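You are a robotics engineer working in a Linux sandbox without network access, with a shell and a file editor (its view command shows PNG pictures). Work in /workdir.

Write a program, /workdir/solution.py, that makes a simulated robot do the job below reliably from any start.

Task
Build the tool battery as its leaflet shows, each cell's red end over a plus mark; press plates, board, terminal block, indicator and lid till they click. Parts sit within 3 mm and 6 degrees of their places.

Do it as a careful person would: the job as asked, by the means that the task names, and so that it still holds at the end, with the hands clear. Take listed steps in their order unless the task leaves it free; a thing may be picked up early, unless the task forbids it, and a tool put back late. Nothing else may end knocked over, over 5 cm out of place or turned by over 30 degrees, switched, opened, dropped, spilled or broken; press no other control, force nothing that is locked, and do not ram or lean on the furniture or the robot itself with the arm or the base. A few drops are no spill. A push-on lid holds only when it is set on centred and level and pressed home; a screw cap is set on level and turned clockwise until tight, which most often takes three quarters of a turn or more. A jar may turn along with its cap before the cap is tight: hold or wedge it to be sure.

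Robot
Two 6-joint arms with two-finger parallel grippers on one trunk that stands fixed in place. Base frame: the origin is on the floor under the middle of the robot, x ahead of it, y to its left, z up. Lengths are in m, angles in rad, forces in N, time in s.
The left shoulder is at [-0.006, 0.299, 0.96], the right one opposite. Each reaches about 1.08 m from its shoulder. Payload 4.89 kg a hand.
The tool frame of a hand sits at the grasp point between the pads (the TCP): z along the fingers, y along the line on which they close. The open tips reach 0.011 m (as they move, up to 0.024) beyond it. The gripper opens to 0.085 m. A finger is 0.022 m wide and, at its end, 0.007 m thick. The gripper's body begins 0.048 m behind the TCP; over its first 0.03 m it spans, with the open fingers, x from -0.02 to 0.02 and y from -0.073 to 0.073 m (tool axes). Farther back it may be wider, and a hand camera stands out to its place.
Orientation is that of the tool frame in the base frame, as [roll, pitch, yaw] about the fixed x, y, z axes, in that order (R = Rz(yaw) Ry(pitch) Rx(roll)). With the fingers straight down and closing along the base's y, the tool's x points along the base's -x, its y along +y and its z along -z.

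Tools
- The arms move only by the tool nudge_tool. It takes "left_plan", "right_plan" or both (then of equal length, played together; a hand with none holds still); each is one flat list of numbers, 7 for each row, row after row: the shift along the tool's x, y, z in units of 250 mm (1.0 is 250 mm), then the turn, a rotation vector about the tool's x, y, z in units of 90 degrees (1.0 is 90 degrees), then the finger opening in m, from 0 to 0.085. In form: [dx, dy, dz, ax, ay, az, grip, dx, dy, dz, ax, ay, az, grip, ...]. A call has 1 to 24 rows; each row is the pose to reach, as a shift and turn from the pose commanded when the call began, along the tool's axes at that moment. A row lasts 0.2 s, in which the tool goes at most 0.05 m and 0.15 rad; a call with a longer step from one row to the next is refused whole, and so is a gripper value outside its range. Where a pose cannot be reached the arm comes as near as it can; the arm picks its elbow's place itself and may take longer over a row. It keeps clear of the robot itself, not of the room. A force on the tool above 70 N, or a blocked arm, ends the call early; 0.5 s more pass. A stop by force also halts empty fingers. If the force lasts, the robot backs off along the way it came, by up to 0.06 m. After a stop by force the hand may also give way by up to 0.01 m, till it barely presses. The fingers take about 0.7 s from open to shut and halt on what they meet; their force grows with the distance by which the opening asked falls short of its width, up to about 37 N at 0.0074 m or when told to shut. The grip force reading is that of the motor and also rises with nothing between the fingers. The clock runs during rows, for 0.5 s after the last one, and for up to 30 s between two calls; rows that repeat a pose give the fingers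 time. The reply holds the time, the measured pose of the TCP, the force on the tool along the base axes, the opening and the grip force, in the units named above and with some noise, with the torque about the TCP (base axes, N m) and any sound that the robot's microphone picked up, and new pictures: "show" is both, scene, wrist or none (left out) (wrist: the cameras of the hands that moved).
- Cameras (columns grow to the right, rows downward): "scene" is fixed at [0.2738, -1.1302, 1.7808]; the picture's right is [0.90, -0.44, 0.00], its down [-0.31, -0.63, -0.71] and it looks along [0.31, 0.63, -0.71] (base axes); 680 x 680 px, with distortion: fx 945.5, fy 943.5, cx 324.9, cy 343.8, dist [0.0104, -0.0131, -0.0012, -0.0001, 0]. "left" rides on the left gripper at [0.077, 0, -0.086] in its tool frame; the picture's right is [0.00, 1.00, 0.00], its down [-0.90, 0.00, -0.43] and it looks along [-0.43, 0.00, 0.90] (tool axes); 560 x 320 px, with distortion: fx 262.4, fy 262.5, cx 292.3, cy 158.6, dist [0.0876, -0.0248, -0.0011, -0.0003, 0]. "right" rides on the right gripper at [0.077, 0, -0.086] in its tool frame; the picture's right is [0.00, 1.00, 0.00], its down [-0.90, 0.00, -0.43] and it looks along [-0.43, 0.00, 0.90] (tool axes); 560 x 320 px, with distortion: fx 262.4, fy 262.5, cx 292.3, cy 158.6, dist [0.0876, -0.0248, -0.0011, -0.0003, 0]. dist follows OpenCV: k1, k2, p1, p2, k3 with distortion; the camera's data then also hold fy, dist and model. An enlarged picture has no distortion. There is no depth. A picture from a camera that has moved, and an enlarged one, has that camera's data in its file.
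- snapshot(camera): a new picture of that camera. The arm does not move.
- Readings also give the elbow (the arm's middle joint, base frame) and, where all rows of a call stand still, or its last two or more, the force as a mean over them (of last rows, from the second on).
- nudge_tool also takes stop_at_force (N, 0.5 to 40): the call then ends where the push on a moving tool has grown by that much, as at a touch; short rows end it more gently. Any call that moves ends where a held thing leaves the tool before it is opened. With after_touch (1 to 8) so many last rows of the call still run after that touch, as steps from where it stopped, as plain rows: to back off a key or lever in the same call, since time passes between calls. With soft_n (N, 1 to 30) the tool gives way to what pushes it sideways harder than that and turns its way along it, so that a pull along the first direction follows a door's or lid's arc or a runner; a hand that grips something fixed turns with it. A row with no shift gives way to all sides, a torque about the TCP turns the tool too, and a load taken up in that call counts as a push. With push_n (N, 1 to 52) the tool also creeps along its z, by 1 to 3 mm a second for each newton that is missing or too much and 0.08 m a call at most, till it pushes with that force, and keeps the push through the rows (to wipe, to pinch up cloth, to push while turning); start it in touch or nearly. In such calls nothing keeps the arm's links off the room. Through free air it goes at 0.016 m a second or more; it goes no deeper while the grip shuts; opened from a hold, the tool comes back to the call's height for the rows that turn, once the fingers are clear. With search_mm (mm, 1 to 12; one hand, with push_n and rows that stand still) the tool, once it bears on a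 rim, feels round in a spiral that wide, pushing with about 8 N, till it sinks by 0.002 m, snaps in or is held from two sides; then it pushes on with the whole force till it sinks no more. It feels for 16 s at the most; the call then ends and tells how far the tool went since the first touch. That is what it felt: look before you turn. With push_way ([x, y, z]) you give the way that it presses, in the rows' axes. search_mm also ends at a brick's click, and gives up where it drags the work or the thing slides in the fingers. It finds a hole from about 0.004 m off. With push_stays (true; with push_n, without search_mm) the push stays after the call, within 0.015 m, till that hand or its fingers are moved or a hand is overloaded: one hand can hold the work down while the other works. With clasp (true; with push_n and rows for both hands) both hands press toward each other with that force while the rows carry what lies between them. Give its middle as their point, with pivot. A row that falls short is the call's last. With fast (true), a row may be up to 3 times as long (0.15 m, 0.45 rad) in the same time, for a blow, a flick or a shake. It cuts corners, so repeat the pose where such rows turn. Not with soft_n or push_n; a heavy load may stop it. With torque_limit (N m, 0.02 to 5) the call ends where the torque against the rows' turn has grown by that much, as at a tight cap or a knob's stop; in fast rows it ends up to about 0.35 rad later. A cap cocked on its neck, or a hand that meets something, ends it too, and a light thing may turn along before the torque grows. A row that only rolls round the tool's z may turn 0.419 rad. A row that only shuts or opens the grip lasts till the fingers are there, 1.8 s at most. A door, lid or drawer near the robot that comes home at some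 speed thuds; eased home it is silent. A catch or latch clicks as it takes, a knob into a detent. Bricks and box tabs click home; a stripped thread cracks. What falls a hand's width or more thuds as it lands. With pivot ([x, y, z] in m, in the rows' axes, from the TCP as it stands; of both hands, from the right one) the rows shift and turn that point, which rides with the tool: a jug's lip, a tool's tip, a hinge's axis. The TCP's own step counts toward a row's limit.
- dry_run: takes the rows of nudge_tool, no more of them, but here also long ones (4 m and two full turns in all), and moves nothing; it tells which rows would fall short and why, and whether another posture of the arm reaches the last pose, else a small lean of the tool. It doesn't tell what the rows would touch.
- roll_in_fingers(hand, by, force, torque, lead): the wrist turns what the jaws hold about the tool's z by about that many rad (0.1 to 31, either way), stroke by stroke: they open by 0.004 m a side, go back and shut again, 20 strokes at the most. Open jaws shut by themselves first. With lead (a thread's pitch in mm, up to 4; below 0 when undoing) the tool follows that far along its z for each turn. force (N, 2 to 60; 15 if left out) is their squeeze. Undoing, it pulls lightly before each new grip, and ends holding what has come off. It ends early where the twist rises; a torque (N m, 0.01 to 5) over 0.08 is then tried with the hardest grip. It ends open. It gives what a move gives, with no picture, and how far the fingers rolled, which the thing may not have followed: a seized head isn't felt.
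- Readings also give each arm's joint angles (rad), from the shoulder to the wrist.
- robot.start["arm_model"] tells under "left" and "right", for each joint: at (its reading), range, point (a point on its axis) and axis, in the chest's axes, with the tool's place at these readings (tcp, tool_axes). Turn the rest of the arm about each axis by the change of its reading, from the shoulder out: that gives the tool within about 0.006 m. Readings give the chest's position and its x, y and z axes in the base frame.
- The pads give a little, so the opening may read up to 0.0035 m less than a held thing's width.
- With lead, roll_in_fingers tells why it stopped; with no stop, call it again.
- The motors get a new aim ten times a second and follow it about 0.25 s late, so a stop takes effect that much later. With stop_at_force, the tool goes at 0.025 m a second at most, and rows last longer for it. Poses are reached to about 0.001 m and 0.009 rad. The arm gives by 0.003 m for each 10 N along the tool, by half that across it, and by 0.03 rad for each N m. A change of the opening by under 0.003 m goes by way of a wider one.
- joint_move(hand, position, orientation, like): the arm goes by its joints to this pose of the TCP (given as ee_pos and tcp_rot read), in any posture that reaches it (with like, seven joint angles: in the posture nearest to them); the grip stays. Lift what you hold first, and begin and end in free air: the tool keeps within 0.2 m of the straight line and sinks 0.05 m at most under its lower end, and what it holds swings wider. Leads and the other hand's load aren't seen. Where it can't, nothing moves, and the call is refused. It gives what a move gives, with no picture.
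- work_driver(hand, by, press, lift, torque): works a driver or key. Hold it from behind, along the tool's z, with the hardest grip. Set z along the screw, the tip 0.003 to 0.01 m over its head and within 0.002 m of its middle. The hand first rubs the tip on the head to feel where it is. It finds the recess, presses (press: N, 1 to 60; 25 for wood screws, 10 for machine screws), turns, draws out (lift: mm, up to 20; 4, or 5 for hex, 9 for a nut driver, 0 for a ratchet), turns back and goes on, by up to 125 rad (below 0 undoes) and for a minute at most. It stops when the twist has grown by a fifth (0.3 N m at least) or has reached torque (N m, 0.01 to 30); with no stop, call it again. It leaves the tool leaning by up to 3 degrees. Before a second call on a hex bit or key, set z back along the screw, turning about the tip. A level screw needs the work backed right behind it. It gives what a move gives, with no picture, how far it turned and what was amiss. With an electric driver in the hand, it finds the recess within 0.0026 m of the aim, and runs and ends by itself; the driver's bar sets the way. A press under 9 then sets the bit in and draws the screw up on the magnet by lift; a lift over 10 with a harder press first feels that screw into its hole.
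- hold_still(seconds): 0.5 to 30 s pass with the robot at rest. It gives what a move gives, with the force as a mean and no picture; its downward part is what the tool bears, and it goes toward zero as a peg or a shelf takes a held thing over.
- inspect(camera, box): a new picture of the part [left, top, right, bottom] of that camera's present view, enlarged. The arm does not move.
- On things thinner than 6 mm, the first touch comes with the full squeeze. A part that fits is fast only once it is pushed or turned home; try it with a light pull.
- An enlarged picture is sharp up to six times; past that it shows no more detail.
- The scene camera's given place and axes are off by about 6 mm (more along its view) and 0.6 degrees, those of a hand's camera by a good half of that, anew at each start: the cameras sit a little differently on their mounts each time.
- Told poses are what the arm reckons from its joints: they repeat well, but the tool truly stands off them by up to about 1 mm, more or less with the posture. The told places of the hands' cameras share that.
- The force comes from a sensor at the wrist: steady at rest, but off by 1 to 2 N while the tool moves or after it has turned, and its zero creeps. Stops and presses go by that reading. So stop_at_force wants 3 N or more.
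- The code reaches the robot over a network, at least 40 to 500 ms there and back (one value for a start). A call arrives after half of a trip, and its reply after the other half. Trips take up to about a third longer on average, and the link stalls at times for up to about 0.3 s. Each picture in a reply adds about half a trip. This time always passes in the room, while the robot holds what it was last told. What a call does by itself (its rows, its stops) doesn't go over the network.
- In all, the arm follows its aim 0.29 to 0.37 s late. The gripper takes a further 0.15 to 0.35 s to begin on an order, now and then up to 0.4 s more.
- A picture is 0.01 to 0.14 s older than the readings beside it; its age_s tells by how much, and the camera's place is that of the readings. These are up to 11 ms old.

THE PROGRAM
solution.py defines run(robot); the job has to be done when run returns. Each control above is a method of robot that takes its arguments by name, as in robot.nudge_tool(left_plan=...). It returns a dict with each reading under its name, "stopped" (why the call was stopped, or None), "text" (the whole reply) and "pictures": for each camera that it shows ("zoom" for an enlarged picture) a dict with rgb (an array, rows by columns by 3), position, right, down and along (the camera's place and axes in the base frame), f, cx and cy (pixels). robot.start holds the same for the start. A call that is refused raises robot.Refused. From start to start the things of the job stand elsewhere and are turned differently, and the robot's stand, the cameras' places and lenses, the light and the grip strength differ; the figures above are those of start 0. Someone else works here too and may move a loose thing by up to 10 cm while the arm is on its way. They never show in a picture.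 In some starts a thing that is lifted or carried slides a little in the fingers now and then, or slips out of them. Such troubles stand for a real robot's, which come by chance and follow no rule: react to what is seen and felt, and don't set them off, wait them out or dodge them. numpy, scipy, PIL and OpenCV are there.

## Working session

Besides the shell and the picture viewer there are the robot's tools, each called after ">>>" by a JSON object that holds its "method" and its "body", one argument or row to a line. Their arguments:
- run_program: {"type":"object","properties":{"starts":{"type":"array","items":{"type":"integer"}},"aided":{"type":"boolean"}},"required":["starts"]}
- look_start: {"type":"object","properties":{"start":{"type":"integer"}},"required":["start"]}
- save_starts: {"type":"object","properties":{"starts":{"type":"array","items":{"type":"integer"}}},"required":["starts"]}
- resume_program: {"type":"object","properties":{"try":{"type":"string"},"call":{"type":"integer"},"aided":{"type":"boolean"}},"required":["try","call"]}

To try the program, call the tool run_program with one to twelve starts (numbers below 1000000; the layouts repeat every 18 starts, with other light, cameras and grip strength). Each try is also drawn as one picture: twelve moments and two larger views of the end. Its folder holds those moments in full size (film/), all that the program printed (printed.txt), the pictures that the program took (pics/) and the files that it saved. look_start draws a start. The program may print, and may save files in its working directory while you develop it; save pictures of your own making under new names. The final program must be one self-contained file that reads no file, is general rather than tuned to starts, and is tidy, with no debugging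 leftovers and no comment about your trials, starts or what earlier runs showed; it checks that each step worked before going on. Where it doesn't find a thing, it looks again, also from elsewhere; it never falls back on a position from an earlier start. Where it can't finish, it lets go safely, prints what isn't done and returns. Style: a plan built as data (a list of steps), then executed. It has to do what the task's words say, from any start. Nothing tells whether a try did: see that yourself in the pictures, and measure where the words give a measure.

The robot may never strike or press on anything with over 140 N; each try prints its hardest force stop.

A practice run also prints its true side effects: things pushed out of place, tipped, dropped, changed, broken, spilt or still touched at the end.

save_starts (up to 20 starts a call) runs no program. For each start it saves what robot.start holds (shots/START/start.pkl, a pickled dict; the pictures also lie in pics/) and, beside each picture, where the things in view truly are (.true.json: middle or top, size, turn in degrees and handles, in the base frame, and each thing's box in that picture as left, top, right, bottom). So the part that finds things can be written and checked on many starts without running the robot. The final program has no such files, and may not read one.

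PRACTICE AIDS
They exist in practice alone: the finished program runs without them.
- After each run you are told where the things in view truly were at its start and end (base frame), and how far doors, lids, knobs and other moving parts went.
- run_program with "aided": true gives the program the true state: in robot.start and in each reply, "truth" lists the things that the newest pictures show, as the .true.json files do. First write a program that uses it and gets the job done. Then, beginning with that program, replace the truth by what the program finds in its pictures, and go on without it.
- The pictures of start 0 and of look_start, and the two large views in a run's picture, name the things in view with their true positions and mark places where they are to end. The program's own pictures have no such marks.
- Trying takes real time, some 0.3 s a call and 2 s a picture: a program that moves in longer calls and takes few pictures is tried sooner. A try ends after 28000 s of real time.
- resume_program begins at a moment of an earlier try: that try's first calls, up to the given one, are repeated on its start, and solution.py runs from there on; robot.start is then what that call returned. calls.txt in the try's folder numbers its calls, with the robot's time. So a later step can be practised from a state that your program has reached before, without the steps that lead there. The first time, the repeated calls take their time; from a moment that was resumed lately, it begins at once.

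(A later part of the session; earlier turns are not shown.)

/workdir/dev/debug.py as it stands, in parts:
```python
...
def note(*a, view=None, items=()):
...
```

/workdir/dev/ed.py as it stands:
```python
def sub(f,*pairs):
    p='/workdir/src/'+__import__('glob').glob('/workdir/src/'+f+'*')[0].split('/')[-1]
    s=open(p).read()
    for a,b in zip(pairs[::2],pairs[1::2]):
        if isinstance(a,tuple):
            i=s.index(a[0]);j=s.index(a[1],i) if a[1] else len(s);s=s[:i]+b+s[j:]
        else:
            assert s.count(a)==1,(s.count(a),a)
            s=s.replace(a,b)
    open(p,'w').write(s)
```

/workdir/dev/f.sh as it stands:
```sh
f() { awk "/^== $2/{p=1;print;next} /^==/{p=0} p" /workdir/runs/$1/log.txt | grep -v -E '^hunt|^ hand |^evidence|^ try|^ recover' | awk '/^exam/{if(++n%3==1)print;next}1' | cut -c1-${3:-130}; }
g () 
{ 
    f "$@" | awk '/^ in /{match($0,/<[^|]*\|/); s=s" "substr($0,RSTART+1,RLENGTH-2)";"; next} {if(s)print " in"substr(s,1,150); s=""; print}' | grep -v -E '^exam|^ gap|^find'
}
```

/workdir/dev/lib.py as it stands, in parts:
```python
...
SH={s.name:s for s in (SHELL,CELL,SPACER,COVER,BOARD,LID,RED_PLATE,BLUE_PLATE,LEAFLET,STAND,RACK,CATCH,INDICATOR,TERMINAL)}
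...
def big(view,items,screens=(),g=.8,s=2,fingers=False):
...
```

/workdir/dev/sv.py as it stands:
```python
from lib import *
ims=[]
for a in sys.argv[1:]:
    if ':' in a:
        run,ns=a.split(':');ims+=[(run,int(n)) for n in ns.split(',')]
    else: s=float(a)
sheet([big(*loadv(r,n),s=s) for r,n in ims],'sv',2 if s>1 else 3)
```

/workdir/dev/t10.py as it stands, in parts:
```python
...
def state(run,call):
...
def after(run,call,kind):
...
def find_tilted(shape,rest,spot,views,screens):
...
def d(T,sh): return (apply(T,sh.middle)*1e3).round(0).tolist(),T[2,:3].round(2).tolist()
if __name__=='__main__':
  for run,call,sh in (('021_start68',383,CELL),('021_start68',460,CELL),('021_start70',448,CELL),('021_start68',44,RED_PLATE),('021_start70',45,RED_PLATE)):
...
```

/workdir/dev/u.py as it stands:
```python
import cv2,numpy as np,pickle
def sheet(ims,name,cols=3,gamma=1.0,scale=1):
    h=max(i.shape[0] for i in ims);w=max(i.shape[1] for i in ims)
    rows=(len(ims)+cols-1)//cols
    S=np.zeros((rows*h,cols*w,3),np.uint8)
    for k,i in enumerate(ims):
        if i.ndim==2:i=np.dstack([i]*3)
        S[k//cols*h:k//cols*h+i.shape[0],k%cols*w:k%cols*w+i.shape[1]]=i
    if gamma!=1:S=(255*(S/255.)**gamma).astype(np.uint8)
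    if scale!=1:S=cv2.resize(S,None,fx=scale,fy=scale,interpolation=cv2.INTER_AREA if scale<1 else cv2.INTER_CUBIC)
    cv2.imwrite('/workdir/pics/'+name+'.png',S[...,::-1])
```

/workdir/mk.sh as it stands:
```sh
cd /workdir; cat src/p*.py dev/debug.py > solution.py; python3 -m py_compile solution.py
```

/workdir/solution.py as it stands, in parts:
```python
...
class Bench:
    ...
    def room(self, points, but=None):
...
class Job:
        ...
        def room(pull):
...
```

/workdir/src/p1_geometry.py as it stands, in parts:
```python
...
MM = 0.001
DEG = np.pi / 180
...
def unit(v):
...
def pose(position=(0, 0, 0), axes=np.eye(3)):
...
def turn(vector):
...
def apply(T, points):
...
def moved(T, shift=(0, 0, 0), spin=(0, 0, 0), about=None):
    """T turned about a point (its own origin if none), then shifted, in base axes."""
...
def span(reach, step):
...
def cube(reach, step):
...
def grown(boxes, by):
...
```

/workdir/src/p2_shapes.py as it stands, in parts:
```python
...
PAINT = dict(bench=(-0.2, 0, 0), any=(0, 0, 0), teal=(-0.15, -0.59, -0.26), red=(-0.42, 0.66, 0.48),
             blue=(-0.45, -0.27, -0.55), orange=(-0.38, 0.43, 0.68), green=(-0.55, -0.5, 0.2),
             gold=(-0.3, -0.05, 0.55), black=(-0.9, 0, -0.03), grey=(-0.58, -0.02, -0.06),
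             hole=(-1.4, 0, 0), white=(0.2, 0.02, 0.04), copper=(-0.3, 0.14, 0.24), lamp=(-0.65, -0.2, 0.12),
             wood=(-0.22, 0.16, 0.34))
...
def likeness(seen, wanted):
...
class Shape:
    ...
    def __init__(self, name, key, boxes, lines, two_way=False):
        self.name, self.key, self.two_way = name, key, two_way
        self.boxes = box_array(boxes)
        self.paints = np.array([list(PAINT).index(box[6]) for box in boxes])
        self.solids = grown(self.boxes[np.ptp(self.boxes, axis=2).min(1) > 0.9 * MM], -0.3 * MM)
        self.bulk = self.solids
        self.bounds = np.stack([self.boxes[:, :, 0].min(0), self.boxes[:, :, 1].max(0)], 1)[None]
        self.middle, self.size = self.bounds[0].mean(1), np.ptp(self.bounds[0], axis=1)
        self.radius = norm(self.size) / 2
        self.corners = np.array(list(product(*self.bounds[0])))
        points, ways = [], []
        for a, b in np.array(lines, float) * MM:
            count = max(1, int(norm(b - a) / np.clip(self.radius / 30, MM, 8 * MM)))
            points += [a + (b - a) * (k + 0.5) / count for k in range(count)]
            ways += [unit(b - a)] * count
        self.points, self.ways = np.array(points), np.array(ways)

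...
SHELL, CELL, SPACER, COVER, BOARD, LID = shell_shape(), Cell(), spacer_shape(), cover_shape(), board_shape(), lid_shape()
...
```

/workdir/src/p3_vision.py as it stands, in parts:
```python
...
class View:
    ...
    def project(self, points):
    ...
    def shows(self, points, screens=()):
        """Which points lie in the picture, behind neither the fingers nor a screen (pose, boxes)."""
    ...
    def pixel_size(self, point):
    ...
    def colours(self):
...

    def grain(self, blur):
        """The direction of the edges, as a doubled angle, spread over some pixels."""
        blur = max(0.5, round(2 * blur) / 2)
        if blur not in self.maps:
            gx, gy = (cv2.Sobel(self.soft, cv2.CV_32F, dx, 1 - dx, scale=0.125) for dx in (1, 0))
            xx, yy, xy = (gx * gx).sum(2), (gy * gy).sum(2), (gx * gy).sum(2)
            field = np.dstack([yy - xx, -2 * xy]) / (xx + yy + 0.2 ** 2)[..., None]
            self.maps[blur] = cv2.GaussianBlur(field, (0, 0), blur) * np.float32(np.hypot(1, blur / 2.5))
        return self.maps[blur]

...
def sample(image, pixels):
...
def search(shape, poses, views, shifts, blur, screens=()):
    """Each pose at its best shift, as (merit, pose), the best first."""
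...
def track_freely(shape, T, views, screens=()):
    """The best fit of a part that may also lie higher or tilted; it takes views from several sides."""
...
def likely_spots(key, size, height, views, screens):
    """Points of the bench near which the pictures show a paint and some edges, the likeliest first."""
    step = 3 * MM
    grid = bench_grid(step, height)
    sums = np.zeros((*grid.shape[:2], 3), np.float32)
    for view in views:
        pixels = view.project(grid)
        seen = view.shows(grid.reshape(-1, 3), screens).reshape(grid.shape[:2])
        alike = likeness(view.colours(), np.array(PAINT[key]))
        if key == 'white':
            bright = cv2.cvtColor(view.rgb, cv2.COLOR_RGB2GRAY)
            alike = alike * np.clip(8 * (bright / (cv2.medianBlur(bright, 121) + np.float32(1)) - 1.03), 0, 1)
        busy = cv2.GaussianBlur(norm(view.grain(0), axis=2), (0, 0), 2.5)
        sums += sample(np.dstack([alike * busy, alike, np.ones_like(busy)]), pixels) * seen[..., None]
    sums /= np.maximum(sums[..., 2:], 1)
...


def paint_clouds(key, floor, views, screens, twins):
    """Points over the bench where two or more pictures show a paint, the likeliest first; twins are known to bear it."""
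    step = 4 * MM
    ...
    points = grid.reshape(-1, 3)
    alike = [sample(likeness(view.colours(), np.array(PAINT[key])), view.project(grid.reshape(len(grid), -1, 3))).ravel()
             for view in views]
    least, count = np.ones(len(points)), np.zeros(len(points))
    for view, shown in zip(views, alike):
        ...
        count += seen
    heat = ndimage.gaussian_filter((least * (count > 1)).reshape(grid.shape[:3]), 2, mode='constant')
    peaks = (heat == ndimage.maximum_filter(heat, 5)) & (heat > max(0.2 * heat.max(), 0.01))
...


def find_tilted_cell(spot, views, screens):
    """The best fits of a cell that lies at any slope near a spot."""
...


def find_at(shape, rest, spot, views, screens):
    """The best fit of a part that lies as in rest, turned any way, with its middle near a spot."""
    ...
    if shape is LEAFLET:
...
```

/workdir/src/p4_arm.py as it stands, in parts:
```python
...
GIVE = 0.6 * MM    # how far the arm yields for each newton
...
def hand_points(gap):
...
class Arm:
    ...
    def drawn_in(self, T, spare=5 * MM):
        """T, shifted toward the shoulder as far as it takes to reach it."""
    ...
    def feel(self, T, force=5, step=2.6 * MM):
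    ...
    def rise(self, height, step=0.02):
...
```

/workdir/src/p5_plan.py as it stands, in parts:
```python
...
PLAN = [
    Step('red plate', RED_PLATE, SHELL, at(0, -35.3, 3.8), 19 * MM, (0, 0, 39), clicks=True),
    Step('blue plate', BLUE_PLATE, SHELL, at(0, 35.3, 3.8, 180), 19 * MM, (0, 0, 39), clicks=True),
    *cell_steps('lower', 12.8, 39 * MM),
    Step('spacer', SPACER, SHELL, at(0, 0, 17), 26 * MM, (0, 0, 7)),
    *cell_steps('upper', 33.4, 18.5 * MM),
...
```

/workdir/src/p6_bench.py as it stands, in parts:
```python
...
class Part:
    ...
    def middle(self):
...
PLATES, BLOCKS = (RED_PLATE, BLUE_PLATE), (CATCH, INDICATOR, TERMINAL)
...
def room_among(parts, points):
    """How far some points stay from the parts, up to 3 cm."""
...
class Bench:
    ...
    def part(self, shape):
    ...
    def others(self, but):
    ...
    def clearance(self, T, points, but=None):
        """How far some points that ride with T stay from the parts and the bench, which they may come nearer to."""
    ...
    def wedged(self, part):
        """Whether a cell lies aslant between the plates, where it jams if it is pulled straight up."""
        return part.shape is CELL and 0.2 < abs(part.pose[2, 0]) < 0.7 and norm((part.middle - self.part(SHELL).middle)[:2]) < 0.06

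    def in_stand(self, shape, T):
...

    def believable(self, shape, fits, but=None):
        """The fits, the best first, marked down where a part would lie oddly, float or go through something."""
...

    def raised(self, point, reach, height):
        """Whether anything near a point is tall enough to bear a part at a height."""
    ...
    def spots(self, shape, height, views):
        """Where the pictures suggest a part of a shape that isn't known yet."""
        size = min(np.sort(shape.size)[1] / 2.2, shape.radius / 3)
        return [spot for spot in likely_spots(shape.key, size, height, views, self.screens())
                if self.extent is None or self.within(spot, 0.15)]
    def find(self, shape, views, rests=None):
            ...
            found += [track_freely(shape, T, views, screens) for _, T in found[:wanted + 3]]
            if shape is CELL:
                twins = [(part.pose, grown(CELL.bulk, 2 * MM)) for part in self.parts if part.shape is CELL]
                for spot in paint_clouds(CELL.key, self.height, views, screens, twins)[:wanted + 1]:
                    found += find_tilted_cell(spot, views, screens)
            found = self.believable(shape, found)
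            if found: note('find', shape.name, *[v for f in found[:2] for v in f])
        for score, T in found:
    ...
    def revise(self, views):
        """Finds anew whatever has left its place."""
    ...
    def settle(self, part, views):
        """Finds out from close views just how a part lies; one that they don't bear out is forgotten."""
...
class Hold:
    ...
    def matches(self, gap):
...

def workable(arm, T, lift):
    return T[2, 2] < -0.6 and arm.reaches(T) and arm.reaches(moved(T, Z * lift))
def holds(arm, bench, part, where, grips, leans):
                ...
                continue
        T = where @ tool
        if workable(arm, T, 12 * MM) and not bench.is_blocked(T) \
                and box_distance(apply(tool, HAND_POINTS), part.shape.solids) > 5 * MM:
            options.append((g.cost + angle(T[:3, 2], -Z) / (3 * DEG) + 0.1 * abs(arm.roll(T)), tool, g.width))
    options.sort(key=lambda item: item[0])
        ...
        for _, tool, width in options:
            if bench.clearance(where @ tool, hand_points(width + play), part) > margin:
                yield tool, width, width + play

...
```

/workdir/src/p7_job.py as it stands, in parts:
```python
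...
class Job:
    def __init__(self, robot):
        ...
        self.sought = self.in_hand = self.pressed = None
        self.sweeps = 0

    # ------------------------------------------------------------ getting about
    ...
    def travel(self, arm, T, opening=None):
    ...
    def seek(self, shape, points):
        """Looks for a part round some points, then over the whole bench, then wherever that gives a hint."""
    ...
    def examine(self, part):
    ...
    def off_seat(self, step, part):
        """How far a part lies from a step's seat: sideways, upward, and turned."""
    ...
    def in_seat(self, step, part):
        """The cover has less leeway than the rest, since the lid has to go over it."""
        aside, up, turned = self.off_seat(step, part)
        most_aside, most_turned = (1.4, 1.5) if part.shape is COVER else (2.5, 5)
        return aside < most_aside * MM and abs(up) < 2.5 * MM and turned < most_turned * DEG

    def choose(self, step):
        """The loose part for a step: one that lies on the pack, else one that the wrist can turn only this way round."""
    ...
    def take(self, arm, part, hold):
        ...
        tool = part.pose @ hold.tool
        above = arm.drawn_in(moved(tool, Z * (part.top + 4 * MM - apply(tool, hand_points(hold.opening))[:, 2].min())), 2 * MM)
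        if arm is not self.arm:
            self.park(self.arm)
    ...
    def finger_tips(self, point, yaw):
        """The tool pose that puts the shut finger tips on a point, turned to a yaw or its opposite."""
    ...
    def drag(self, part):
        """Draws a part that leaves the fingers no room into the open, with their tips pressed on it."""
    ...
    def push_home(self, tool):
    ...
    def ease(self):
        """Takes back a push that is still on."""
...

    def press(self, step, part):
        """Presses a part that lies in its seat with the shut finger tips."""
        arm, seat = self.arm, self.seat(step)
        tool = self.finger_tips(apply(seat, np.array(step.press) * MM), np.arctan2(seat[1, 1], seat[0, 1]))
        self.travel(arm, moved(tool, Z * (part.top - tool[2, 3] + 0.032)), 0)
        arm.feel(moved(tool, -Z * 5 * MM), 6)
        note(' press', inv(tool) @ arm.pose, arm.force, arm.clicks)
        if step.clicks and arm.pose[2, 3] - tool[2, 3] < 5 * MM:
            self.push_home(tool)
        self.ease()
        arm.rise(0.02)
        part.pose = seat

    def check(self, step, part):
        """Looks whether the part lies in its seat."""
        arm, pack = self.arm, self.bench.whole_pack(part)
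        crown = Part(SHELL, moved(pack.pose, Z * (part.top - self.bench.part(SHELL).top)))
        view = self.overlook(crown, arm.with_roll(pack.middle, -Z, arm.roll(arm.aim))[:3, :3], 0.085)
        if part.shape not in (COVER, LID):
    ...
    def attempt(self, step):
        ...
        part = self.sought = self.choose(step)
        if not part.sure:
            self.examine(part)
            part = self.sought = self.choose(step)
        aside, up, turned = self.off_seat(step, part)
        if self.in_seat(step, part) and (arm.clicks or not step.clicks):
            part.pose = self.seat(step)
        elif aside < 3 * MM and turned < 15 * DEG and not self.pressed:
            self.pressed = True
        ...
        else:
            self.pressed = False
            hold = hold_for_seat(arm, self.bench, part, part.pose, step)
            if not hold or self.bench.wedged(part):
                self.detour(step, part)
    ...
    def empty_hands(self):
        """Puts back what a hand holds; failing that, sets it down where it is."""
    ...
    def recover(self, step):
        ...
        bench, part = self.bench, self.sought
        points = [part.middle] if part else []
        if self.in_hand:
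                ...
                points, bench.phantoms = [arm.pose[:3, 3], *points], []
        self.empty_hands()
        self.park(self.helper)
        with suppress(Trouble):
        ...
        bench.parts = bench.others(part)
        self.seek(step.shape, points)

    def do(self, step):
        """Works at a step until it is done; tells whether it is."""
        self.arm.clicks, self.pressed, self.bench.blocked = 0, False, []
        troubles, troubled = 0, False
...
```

View /workdir/pics/sv.png

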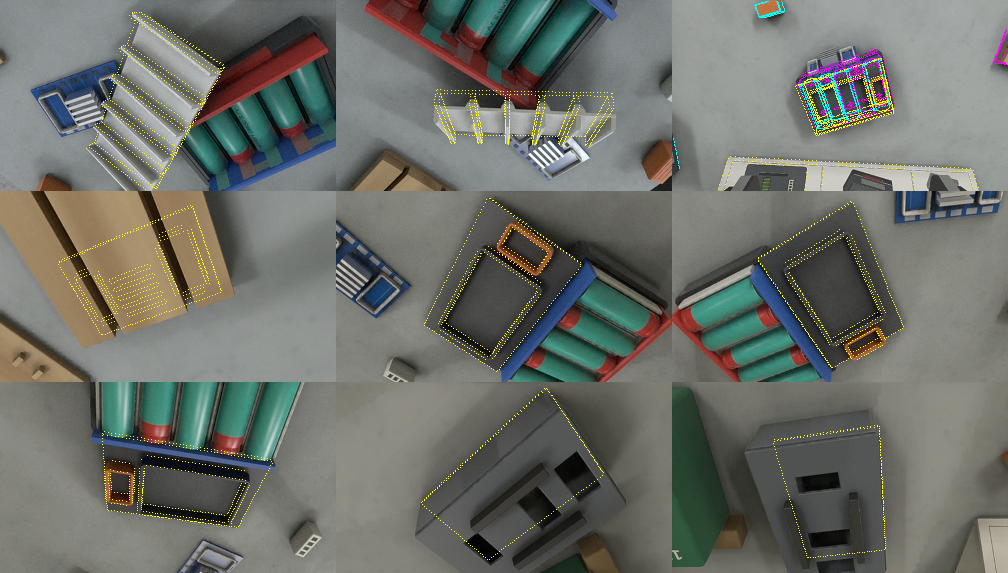

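```bash
cd /workdir/dev && python3 - <<'E'
from ed import sub
sub('p3','''    def grain(self, blur):''','''    def painted(self, key):
        """How much each pixel looks like a paint; white has to be brighter than what lies round it."""
        if key not in self.maps:
            self.maps[key] = likeness(self.colours(), np.array(PAINT[key]))
            if key == 'white':
                bright = cv2.cvtColor(self.rgb, cv2.COLOR_RGB2GRAY)
                self.maps[key] *= np.clip(8 * (bright / (cv2.medianBlur(bright, 121) + np.float32(1)) - 1.03), 0, 1)
        return self.maps[key]

    def grain(self, blur):''',
("        alike = likeness(view.colours(), np.array(PAINT[key]))\n","        busy = "),"        alike = view.painted(key)\n",
'''    alike = [sample(likeness(view.colours(), np.array(PAINT[key])), view.project(grid.reshape(len(grid), -1, 3))).ravel()
             for view in views]
''','''    alike = [sample(view.painted(key), view.project(grid.reshape(len(grid), -1, 3))).ravel() for view in views]
''',
'def paint_clouds(key, floor,','def paint_clouds(key, size, floor,',
"reshape(grid.shape[:3]), 2, mode=","reshape(grid.shape[:3]), size / step, mode=",
('def find_tilted_cell','def find_at('),'''def find_tilted(shape, spot, views, screens):
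    """The best fits of a part that leans on something, with its middle near a spot."""
    step = np.clip(shape.radius / 9, 2.5 * MM, 6 * MM)
    tilts = [Y * a for a in span(90, 18)] + [X * a for a in span(90, 18) if a and shape is not CELL]
    turns = [turn(Z * yaw * DEG) @ turn(tilt * DEG) for tilt in tilts for yaw in range(0, 180 if shape.two_way else 360, 15)]
    rough = search(shape, [pose(spot - R @ shape.middle, R) for R in turns], views, cube(3 * step, step), 0.7 * step, screens)
    return [track_freely(shape, T, views, screens) for _, T in rough[:4]]


''')
sub('p2','''        self.radius = norm(self.size) / 2
''','''        self.radius = norm(self.size) / 2
        self.blob = min(np.sort(self.size)[1] / 2.2, self.radius / 3)
''')
sub('p6',('    def believable(', '    def raised('), '''    def believable(self, shape, fits, views, but=None):
        """The fits, the best first, marked down where a part would be hidden, lie oddly, float or go through something."""
        solid, screens = [part for part in self.others(but) if part.sure], self.screens(but)

        def doubt(fit):
            skin, up = fit.skin, fit.pose[2, :3]
            gap = min(skin[:, 2].min() - self.height, room_among(solid, skin)) / MM
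            shown = np.minimum(sum(view.shows(skin[::3], screens) for view in views), 2).mean()
            twin = any(norm(part.middle - fit.middle) < 0.012 for part in solid if part.shape in (shape, *BLOCKS))
            return (0.02 * (1 - up[2]) + 0.03 * (abs(up).max() < 1 - 1e-7) + twin
                    + np.interp(gap, (-9, -2, 5, 12), (0.2, 0, 0, 0.15)) + np.interp(shown, (0.3, 0.9, 1.4), (0.35, 0.1, 0)))

        return sorted(((score - doubt(Part(shape, T)), T) for score, T in fits), key=lambda fit: -fit[0])

''',
'''        size = min(np.sort(shape.size)[1] / 2.2, shape.radius / 3)
        return [spot for spot in likely_spots(shape.key, size,''','''        return [spot for spot in likely_spots(shape.key, shape.blob,''',
('            if shape is CELL:\n                twins','            if found: note'),
'''            twins = [(part.pose, grown(part.shape.bulk, 2 * MM)) for part in self.parts if part.shape.key == shape.key]
            for spot in paint_clouds(shape.key, shape.blob, self.height, views, screens, twins)[:wanted + 1]:
                found += find_tilted(shape, spot, views, self.screens(Part(shape, pose(spot))))
            found = self.believable(shape, found, views)
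''',
'''        if shape is CELL:
            fits += find_tilted_cell(part.middle, views, screens)
        fits = self.believable(shape, fits, part)
''','''        fits = self.believable(shape, fits + find_tilted(shape, part.middle, views, screens), views, part)
''')
E
cat > t14.py <<'E'
import lib
from t10 import *
from multiprocessing import Pool
def one(a):
    run,call,kind=a.split(':');run=glob.glob(f'/workdir/runs/{run.replace("_","_start")}')[0].split('/')[-1];call=int(call)
    job,b,S=state(run,call);sh=[s for s in PLAN if s.name==S['step']][0].shape;out=[]
    lib.note=lambda *a,**k: a[0] in('find','settle') and out.append(a[1]+' '+' '.join('%.2f%s'%(s,d(T,SH[a[1]])) for s,T in list(zip(a[2::2],a[3::2]))[:2]))
    V,_=after(run,call,kind);t=time.time()
    try:
        if kind=='hunt': b.parts=b.others(job.sought);old=list(b.parts);b.revise(V);p=next(p for p in b.parts if p.shape is sh and p not in old)
        else: p=next(p for p in b.parts if p.shape is sh and not p.sure);b.settle(p,V)
        v=max(V,key=lambda v:v.shows(p.skin,b.screens(p)).sum());im=big(v,[(sh,p.pose)],s=2);c=(v.project(p.middle)*2).astype(int);r=int(1.3*sh.radius/v.pixel_size(p.middle)*2)
        im=cv2.resize(cv2.getRectSubPix(im,(2*r,2*r),(float(c[0]),float(c[1]))),(180,180),interpolation=cv2.INTER_AREA)
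    except (Trouble,StopIteration): im=np.zeros((180,180,3),np.uint8)
    return (f"{a} {time.time()-t:.0f}s "+' | '.join(out)).replace(', ',' ').replace('.0 ',' ').replace('.0]',']').replace('0.','.'),im
if __name__=='__main__':
    cv2.setNumThreads(1);O=Pool(2).map(one,sys.argv[1:],1)
    for s,_ in O: print(s)
    I=[i for _,i in O];I+=[0*I[0]]*(-len(I)%7)
    cv2.imwrite('/workdir/pics/sv.png',np.vstack([np.hstack(I[k:k+7]) for k in range(0,len(I),7)])[...,::-1])
E
cd ../runs; for r in 100 101 107; do grep -A3 -E '^find (spacer .64|board .46|cover .75)' 022_start$r/log.txt | head -0;  awk '/^find (spacer .64|board .46|cover .75)/{p=1} p&&/^ try/{print;exit}' 022_start$r/log.txt; done; cd ../dev; OMP_NUM_THREADS=1 python3 t14.py 022_104:89:hunt 022_100:507:hunt 022_101:410:hunt 022_107:338:hunt 021_68:460:hunt 021_70:448:hunt 021_68:44:hunt
```

```text
 try call531
 try call417
 try call345
022_104:89:hunt 45s cell .66([684 -488 773] [0 0 1]) .64([770 -309 774] [.77 0 .64])
022_100:507:hunt 72s spacer .78([793 -231 772] [-.02 -.68 .73]) .78([793 -231 772] [-.02 -.68 .73])
022_101:410:hunt 93s board .58([812 -375 764] [-.01 -.94 .34]) .58([812 -375 764] [-.01 -.94 .34]) | catch .78([754 -449 753] [0 0 1]) .75([753 -449 752] [.01 -0 1])
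022_107:338:hunt 132s cover .67([786 -403 757] [.25 0 .97]) .67([786 -403 757] [.25 0 .97]) | terminal block .32([834 -369 755] [0 1 0]) .29([836 -368 757] [-.03 .96 .29])
021_68:460:hunt 51s cell .65([784 -324 775] [-.86 0 .52]) .65([784 -324 775] [-.86 0 .52])
021_70:448:hunt 37s cell .63([801 -170 763] [.31 0 .95]) .63([801 -170 763] [.31 0 .95])
021_68:44:hunt 67s red plate .56([742 -36 742] [0 -1 0]) .54([742 -36 742] [0 1 0])
```

View /workdir/pics/sv.png

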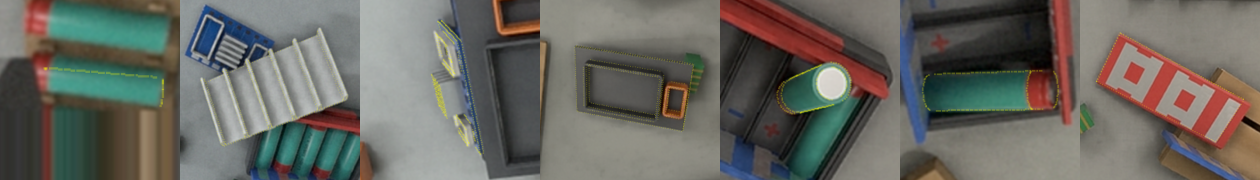

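```bash
cd /workdir; . dev/f.sh; f 022_start100 'lower cell 4' 100 | grep -v -E '^find|^ got' | sed -e 's/> \.[0-9][0-9] <.*/>/' -e 's/TROUBLE lower cell/T/' | awk '!/^ in /' | sed -n '5,62p'; f 022_start100 'lower cell 5' 100 | grep -v -E '^find|^ got' | sed -e 's/> \.[0-9][0-9] <.*/>/' -e 's/TROUBLE lower cell/T/'| sed -n '5,14p'
```

```text
T 4 DEV DROP call167
settle cell .67 <870.7 -269.4 761.8|-13.2 -13.8 -86.7>
exam v61
 bring right <870.7 -269.4 761.8|-13.2 -13.8 -86.7> <3.4 0 29.5|0 -172.0 0> <898.0 -190.0 748.7|0 0 
 see cell .79 <.4 .3 -.1|.1 0 .4> v64
 gap .00 [.7 .3 2.3] <-.1 .2 -1.0|-.1 .1 0>
T 4 the fingers did not get the cell call191
settle cell .68 <871.4 -269.2 760.1|-9.6 -10.3 -85.7>
exam v68
 bring right <871.4 -269.2 760.1|-9.6 -10.3 -85.7> <-3.4 0 29.5|0 172.0 0> <898.0 -190.0 748.7|0 0 0
 see cell .82 <.3 .1 -.1|.1 0 .2> v71
 gap .00 [-.8 .4 5] <-.5 .2 -2.8|-.2 -.1 .1>
T 4 the fingers did not get the cell call214
settle cell .67 <871.8 -269.8 759.7|-9.9 -10.6 -85.6>
exam v75
 bring right <871.8 -269.8 759.7|-9.9 -10.6 -85.6> <-8.3 0 29.8|0 160.0 0> <898.0 -190.0 748.7|0 0 0
 see cell .76 <-.2 .5 0|0 0 -.1> v78
 gap .00 [-1.6 1.4 7.9] <-1.3 0 -3.6|0 .1 .2>
T 4 the fingers did not get the cell call237
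settle cell .65 <872.2 -269.9 759.7|-9.6 -10.2 -86.0>
exam v82
 bring right <872.2 -269.9 759.7|-9.6 -10.2 -86.0> <-12.9 0 29.2|0 148.0 0> <898.0 -190.0 748.7|0 0 
 see cell .74 <-.3 .4 .1|0 0 0> v85
 gap .00 [-.5 1.3 7.2] <-2.2 .5 -4.0|-.3 -.2 .1>
T 4 the fingers did not get the cell call261
settle cell .67 <873.0 -270.0 759.2|-9.5 -10.1 -86.1>
exam v89
 bring right <873.0 -270.0 759.2|-9.5 -10.1 -86.1> <6.7 0 29.8|0 -164.0 0> <898.0 -190.0 748.7|0 0 1
 see cell .76 <.4 .1 -.1|0 0 .2> v92
 gap .00 [-.7 .8 4.8] <.8 .3 -3.4|0 -.2 .1>
T 4 the fingers did not get the cell call284
settle cell .67 <873.2 -270.2 759.4|-8.9 -9.4 -86.4>
exam v96
 bring right <873.2 -270.2 759.4|-8.9 -9.4 -86.4> <29.4 0 21.9|0 -172.0 0> <877.0 -190.0 748.7|0 0 0
 see cell .78 <-.1 .1 0|0 0 .1> v99
T 4 something is in the way at the cell call305
settle cell .67 <873.1 -270.1 759.1|-8.9 -9.4 -86.7>
exam v103
 bring right <873.1 -270.1 759.1|-8.9 -9.4 -86.7> <17.0 0 22.1|0 -168.0 0> <877.0 -190.0 748.7|0 0 0
 see cell .79 <.4 0 -.1|.1 0 .3> v106
 gap 18.00 [-1.7 -.7 .3] <.3 .2 -.3|0 0 0>
T 4 the held thing left the tool call330
far pack .55 <37.0 16.8 0|0 0 6.2>
settle cell .68 <832.1 -284.7 760.4|-10.8 -11.6 -85.4>
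exam v110
 press <-.1 .6 -7.1|-.2 0 -.1> [0 .4 -.2] 0
 see pack .57 <0 -.7 0|0 0 -.1> v113
 see cell .71 <-.7 2.7 0|0 0 6.7> v114
 off 2.83 .00 6.66
T 4 the lower cell 4 is not in its seat call352
settle cell .67 <832.4 -285.0 759.8|-9.6 -10.4 -85.2>
exam v118
 bring right <832.4 -285.0 759.8|-9.6 -10.4 -85.2> <5.0 0 26.6|0 -168.0 0> <751.0 -295.0 748.7|0 0 1
 see cell .79 <-.2 .2 0|0 0 0> v121
 gap 15.70 [0 -.1 1.5] <.1 .1 -.4|-.2 .2 -.4>
T 4 the held thing left the tool call375
settle cell .61 <831.4 -285.4 753.4|.1 .1 -89.8>
exam v125
T 5 DEV DROP call401
settle cell .78 <764.0 -387.6 748.7|0 0 138.4>
exam v135
 hold <15.4 0 18.4|179.6 0 -12.6>
 see cell .81 <-.6 .2 0|0 0 .1> v138
T 5 something is in the way at the cell call422
settle cell .78 <764.1 -387.6 749.1|0 0 138.4>
exam v142
 hold <0 0 21.2|180.0 0 0>
 see cell .80 <-.1 0 0|0 0 .2> v145
```

```bash
cd /workdir/dev; python3 sv.py 022_start100:62,135,138 0.6
```

```text
(no output)
```

View /workdir/pics/sv.png

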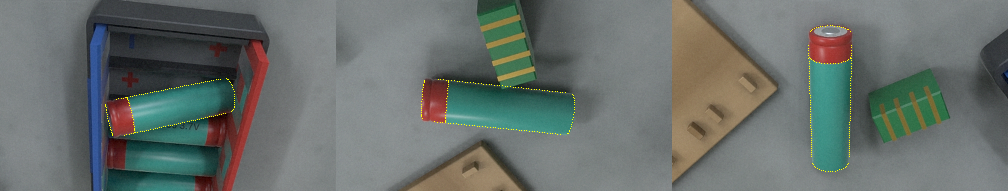

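```bash
cd /workdir/dev && python3 - <<'E'
from ed import sub
sub('p6','''        return part.shape is CELL and 0.2 < abs(part.pose[2, 0]) < 0.7 and norm((part.middle - self.part(SHELL).middle)[:2]) < 0.06
''','''        T = inv(self.part(SHELL).pose) @ part.pose
        return part.shape is CELL and 0.1 < abs(T[2, 0]) < 0.7 and abs(T[0, 0]) < 0.2 and (abs(T[:2, 3]) < (0.05, 0.005)).all()
''',
'''            twin = any(norm(part.middle - fit.middle) < 0.012 for part in solid if part.shape in (shape, *BLOCKS))
            return (0.02 * (1 - up[2]) + 0.03 * (abs(up).max() < 1 - 1e-7) + twin
''','''            twin = min([1] + [norm(part.middle - fit.middle) for part in solid if part.shape is shape or {shape, part.shape} <= {*BLOCKS}])
            return (0.02 * (1 - up[2]) + 0.03 * (abs(up).max() < 1 - 1e-7) + (twin < 0.012) + 0.06 * (twin < 0.03)
''',
'''def workable(''','''def way_out(T):
    """The steepest way up from a tool pose that runs along the pads, for each metre of height."""
    return (Z - T[:3, 1] * T[2, 1]) / (1 - T[2, 1] ** 2)


def workable(''',
'''            if bench.clearance(where @ tool, hand_points(width + play), part) > margin:
''','''            T = where @ tool
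            heights = (0, 0.01, 0.02, 0.035) if abs(T[2, 1]) > 0.1 else (0,)
            if all(bench.clearance(moved(T, way_out(T) * z), hand_points(width + play), part) > margin for z in heights):
''')
sub('p7','''        above = arm.drawn_in(moved(tool, Z * (part.top + 4 * MM - apply(tool, hand_points(hold.opening))[:, 2].min())), 2 * MM)
''','''        clear = min(part.top + 4 * MM - apply(tool, hand_points(hold.opening))[:, 2].min(), 0.06)
        above = arm.drawn_in(moved(tool, way_out(tool) * clear), 2 * MM)
''',
('    def press(self','    def check('),'''    def press(self, step, part):
        """Presses a part into its seat with the shut finger tips; a wedged cell is pressed at its upper end."""
        arm, seat = self.arm, self.seat(step)
        point, force = apply(seat, np.array(step.press) * MM), 6
        if self.bench.wedged(part):
            along = unit(part.pose[:3, 0] * [1, 1, 0]) * np.sign(part.pose[2, 0])
            point, force = part.middle + along * 0.018 + Z * (part.bottom + 0.018 - part.middle[2]), 22
        tool = self.finger_tips(point, np.arctan2(seat[1, 1], seat[0, 1]))
        self.travel(arm, moved(tool, Z * (part.top - tool[2, 3] + 0.032)), 0)
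        arm.feel(moved(tool, -Z * (2 * MM + GIVE * force)), force)
        note(' press', inv(tool) @ arm.pose, arm.force, arm.clicks)
        if step.clicks and arm.pose[2, 3] - tool[2, 3] < 5 * MM:
            self.push_home(tool)
        self.ease()
        arm.rise(0.02)
        part.pose = seat

''',
'''    def choose(self''','''    def wants_pressing(self, step, part):
        aside, _, turned = self.off_seat(step, part)
        if self.bench.wedged(part):
            return abs(part.pose[2, 0]) < 0.37 or aside < 6 * MM and turned < 45 * DEG
        return aside < 3 * MM and turned < 15 * DEG

    def choose(self''',
'''        aside, up, turned = self.off_seat(step, part)
        if self.in_seat(step, part) and''','''        if self.in_seat(step, part) and''',
'elif aside < 3 * MM and turned < 15 * DEG and not self.pressed:','elif self.wants_pressing(step, part) and not self.pressed:',
'''        else:
            self.pressed = False
''','''        elif len(self.bench.blocked) > 3:
            self.drag(part)
            return False
        else:
            self.pressed = False
''',
('        points = [part.middle] if part else []','        self.empty_hands()\n        self.park'),
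'''        points = [part.middle] if part in bench.parts else []
        if self.in_hand:
            arm, hold, origin = self.in_hand
            points, self.leads = [], [bench.part(SHELL).middle, origin[:3, 3]]
            if not hold.matches(arm.gap):
                self.leads, bench.phantoms = [arm.pose[:3, 3], *self.leads], []
''',
'self.seek(step.shape, points)','self.seek(step.shape, points + self.leads)',
'self.arm.clicks, self.pressed, self.bench.blocked = 0, False, []','self.arm.clicks, self.pressed, self.leads, self.bench.blocked = 0, False, [], []',
'''        self.sweeps = 0
''','''        self.sweeps, self.leads = 0, []
''',
'''        if not part.sure:
            self.examine(part)
            part = self.sought = self.choose(step)
''','''        while not part.sure:
            self.examine(part)
            part = self.sought = self.choose(step)
''')
E
cd ..; sh mk.sh; . dev/f.sh;  f 022_start104 'lower cell 3' 100 | grep -v -E '^find|^ got' | sed -e 's/> \.[0-9][0-9] <.*/>/' -e 's/TROUBLE lower cell/T/' | awk '!/^ in /' | sed -n '2,24p'; grep -c drag runs/022*/log.txt | tr '\n' ' '
```

```text
settle cell .65 <805.4 -273.9 753.6|.1 .1 -139.0>
exam v363
 bring right <819.6 -291.1 754.7|0 0 40.9> <0 0 14.6|127.3 127.3 0> <772.0 -358.0 748.7|0 0 135.0>
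 see cell .59 <.4 1.2 0|0 0 0> v366
T 3 the right arm fell short call1455
settle cell .60 <798.4 -250.7 752.8|-.3 .8 40.8>
exam v370
 bring right <810.6 -297.3 754.7|0 0 -139.5> <37.4 0 21.9|174.7 0 -43.5> <751.0 -337.0 748.7|0 0 120
 see cell .72 <-.3 .7 0|0 0 .6> v373
T 3 the right arm fell short call1475
 bring right <805.1 -273.5 753.6|.1 .1 -139.3> <0 0 28.8|180.0 0 0> <751.0 -337.0 748.7|0 0 120.0>
 see cell .70 <-.2 .4 0|0 0 .6> v377
 gap .00 [-.3 .1 7] <-.8 0 -3.9|-.2 .2 .1>
T 3 the fingers did not get the cell call1489
settle cell .60 <811.1 -297.8 753.7|1.1 .4 -139.0>
exam v381
 hold <0 0 17.7|180.0 0 0>
 see cell .58 <-8.3 -.2 -.1|0 0 .7> v384
T 3 something is in the way at the cell call1509
settle cell .64 <819.9 -290.6 753.6|0 -.1 41.0>
exam v388
 hold <12.0 0 17.7|0 180.0 0>
 see cell .72 <-.3 -.4 0|0 0 0> v391
runs/022_start100/log.txt:0 runs/022_start101/log.txt:0 runs/022_start102/log.txt:0 runs/022_start103/log.txt:0 runs/022_start104/log.txt:1 runs/022_start105/log.txt:0 runs/022_start106/log.txt:0 runs/022_start107/log.txt:0 
```

```bash
cd /workdir/dev && python3 - <<'E'
from ed import sub
sub('p7','''        if tool is None:
            raise''','''        if tool is None or bench.room(skin + 0.2 * shift + Z * 3 * MM, part) < -1.5 * MM:
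            raise''')
E
cd ..; sh mk.sh; cat dev/drops.py >> solution.py; cat >> solution.py <<'E'
_DROP = lambda name: .6 if 'plate' in name else .25 if 'cell' in name else .5
MOST_TROUBLES = 7
E
```

```text
(no output)
```

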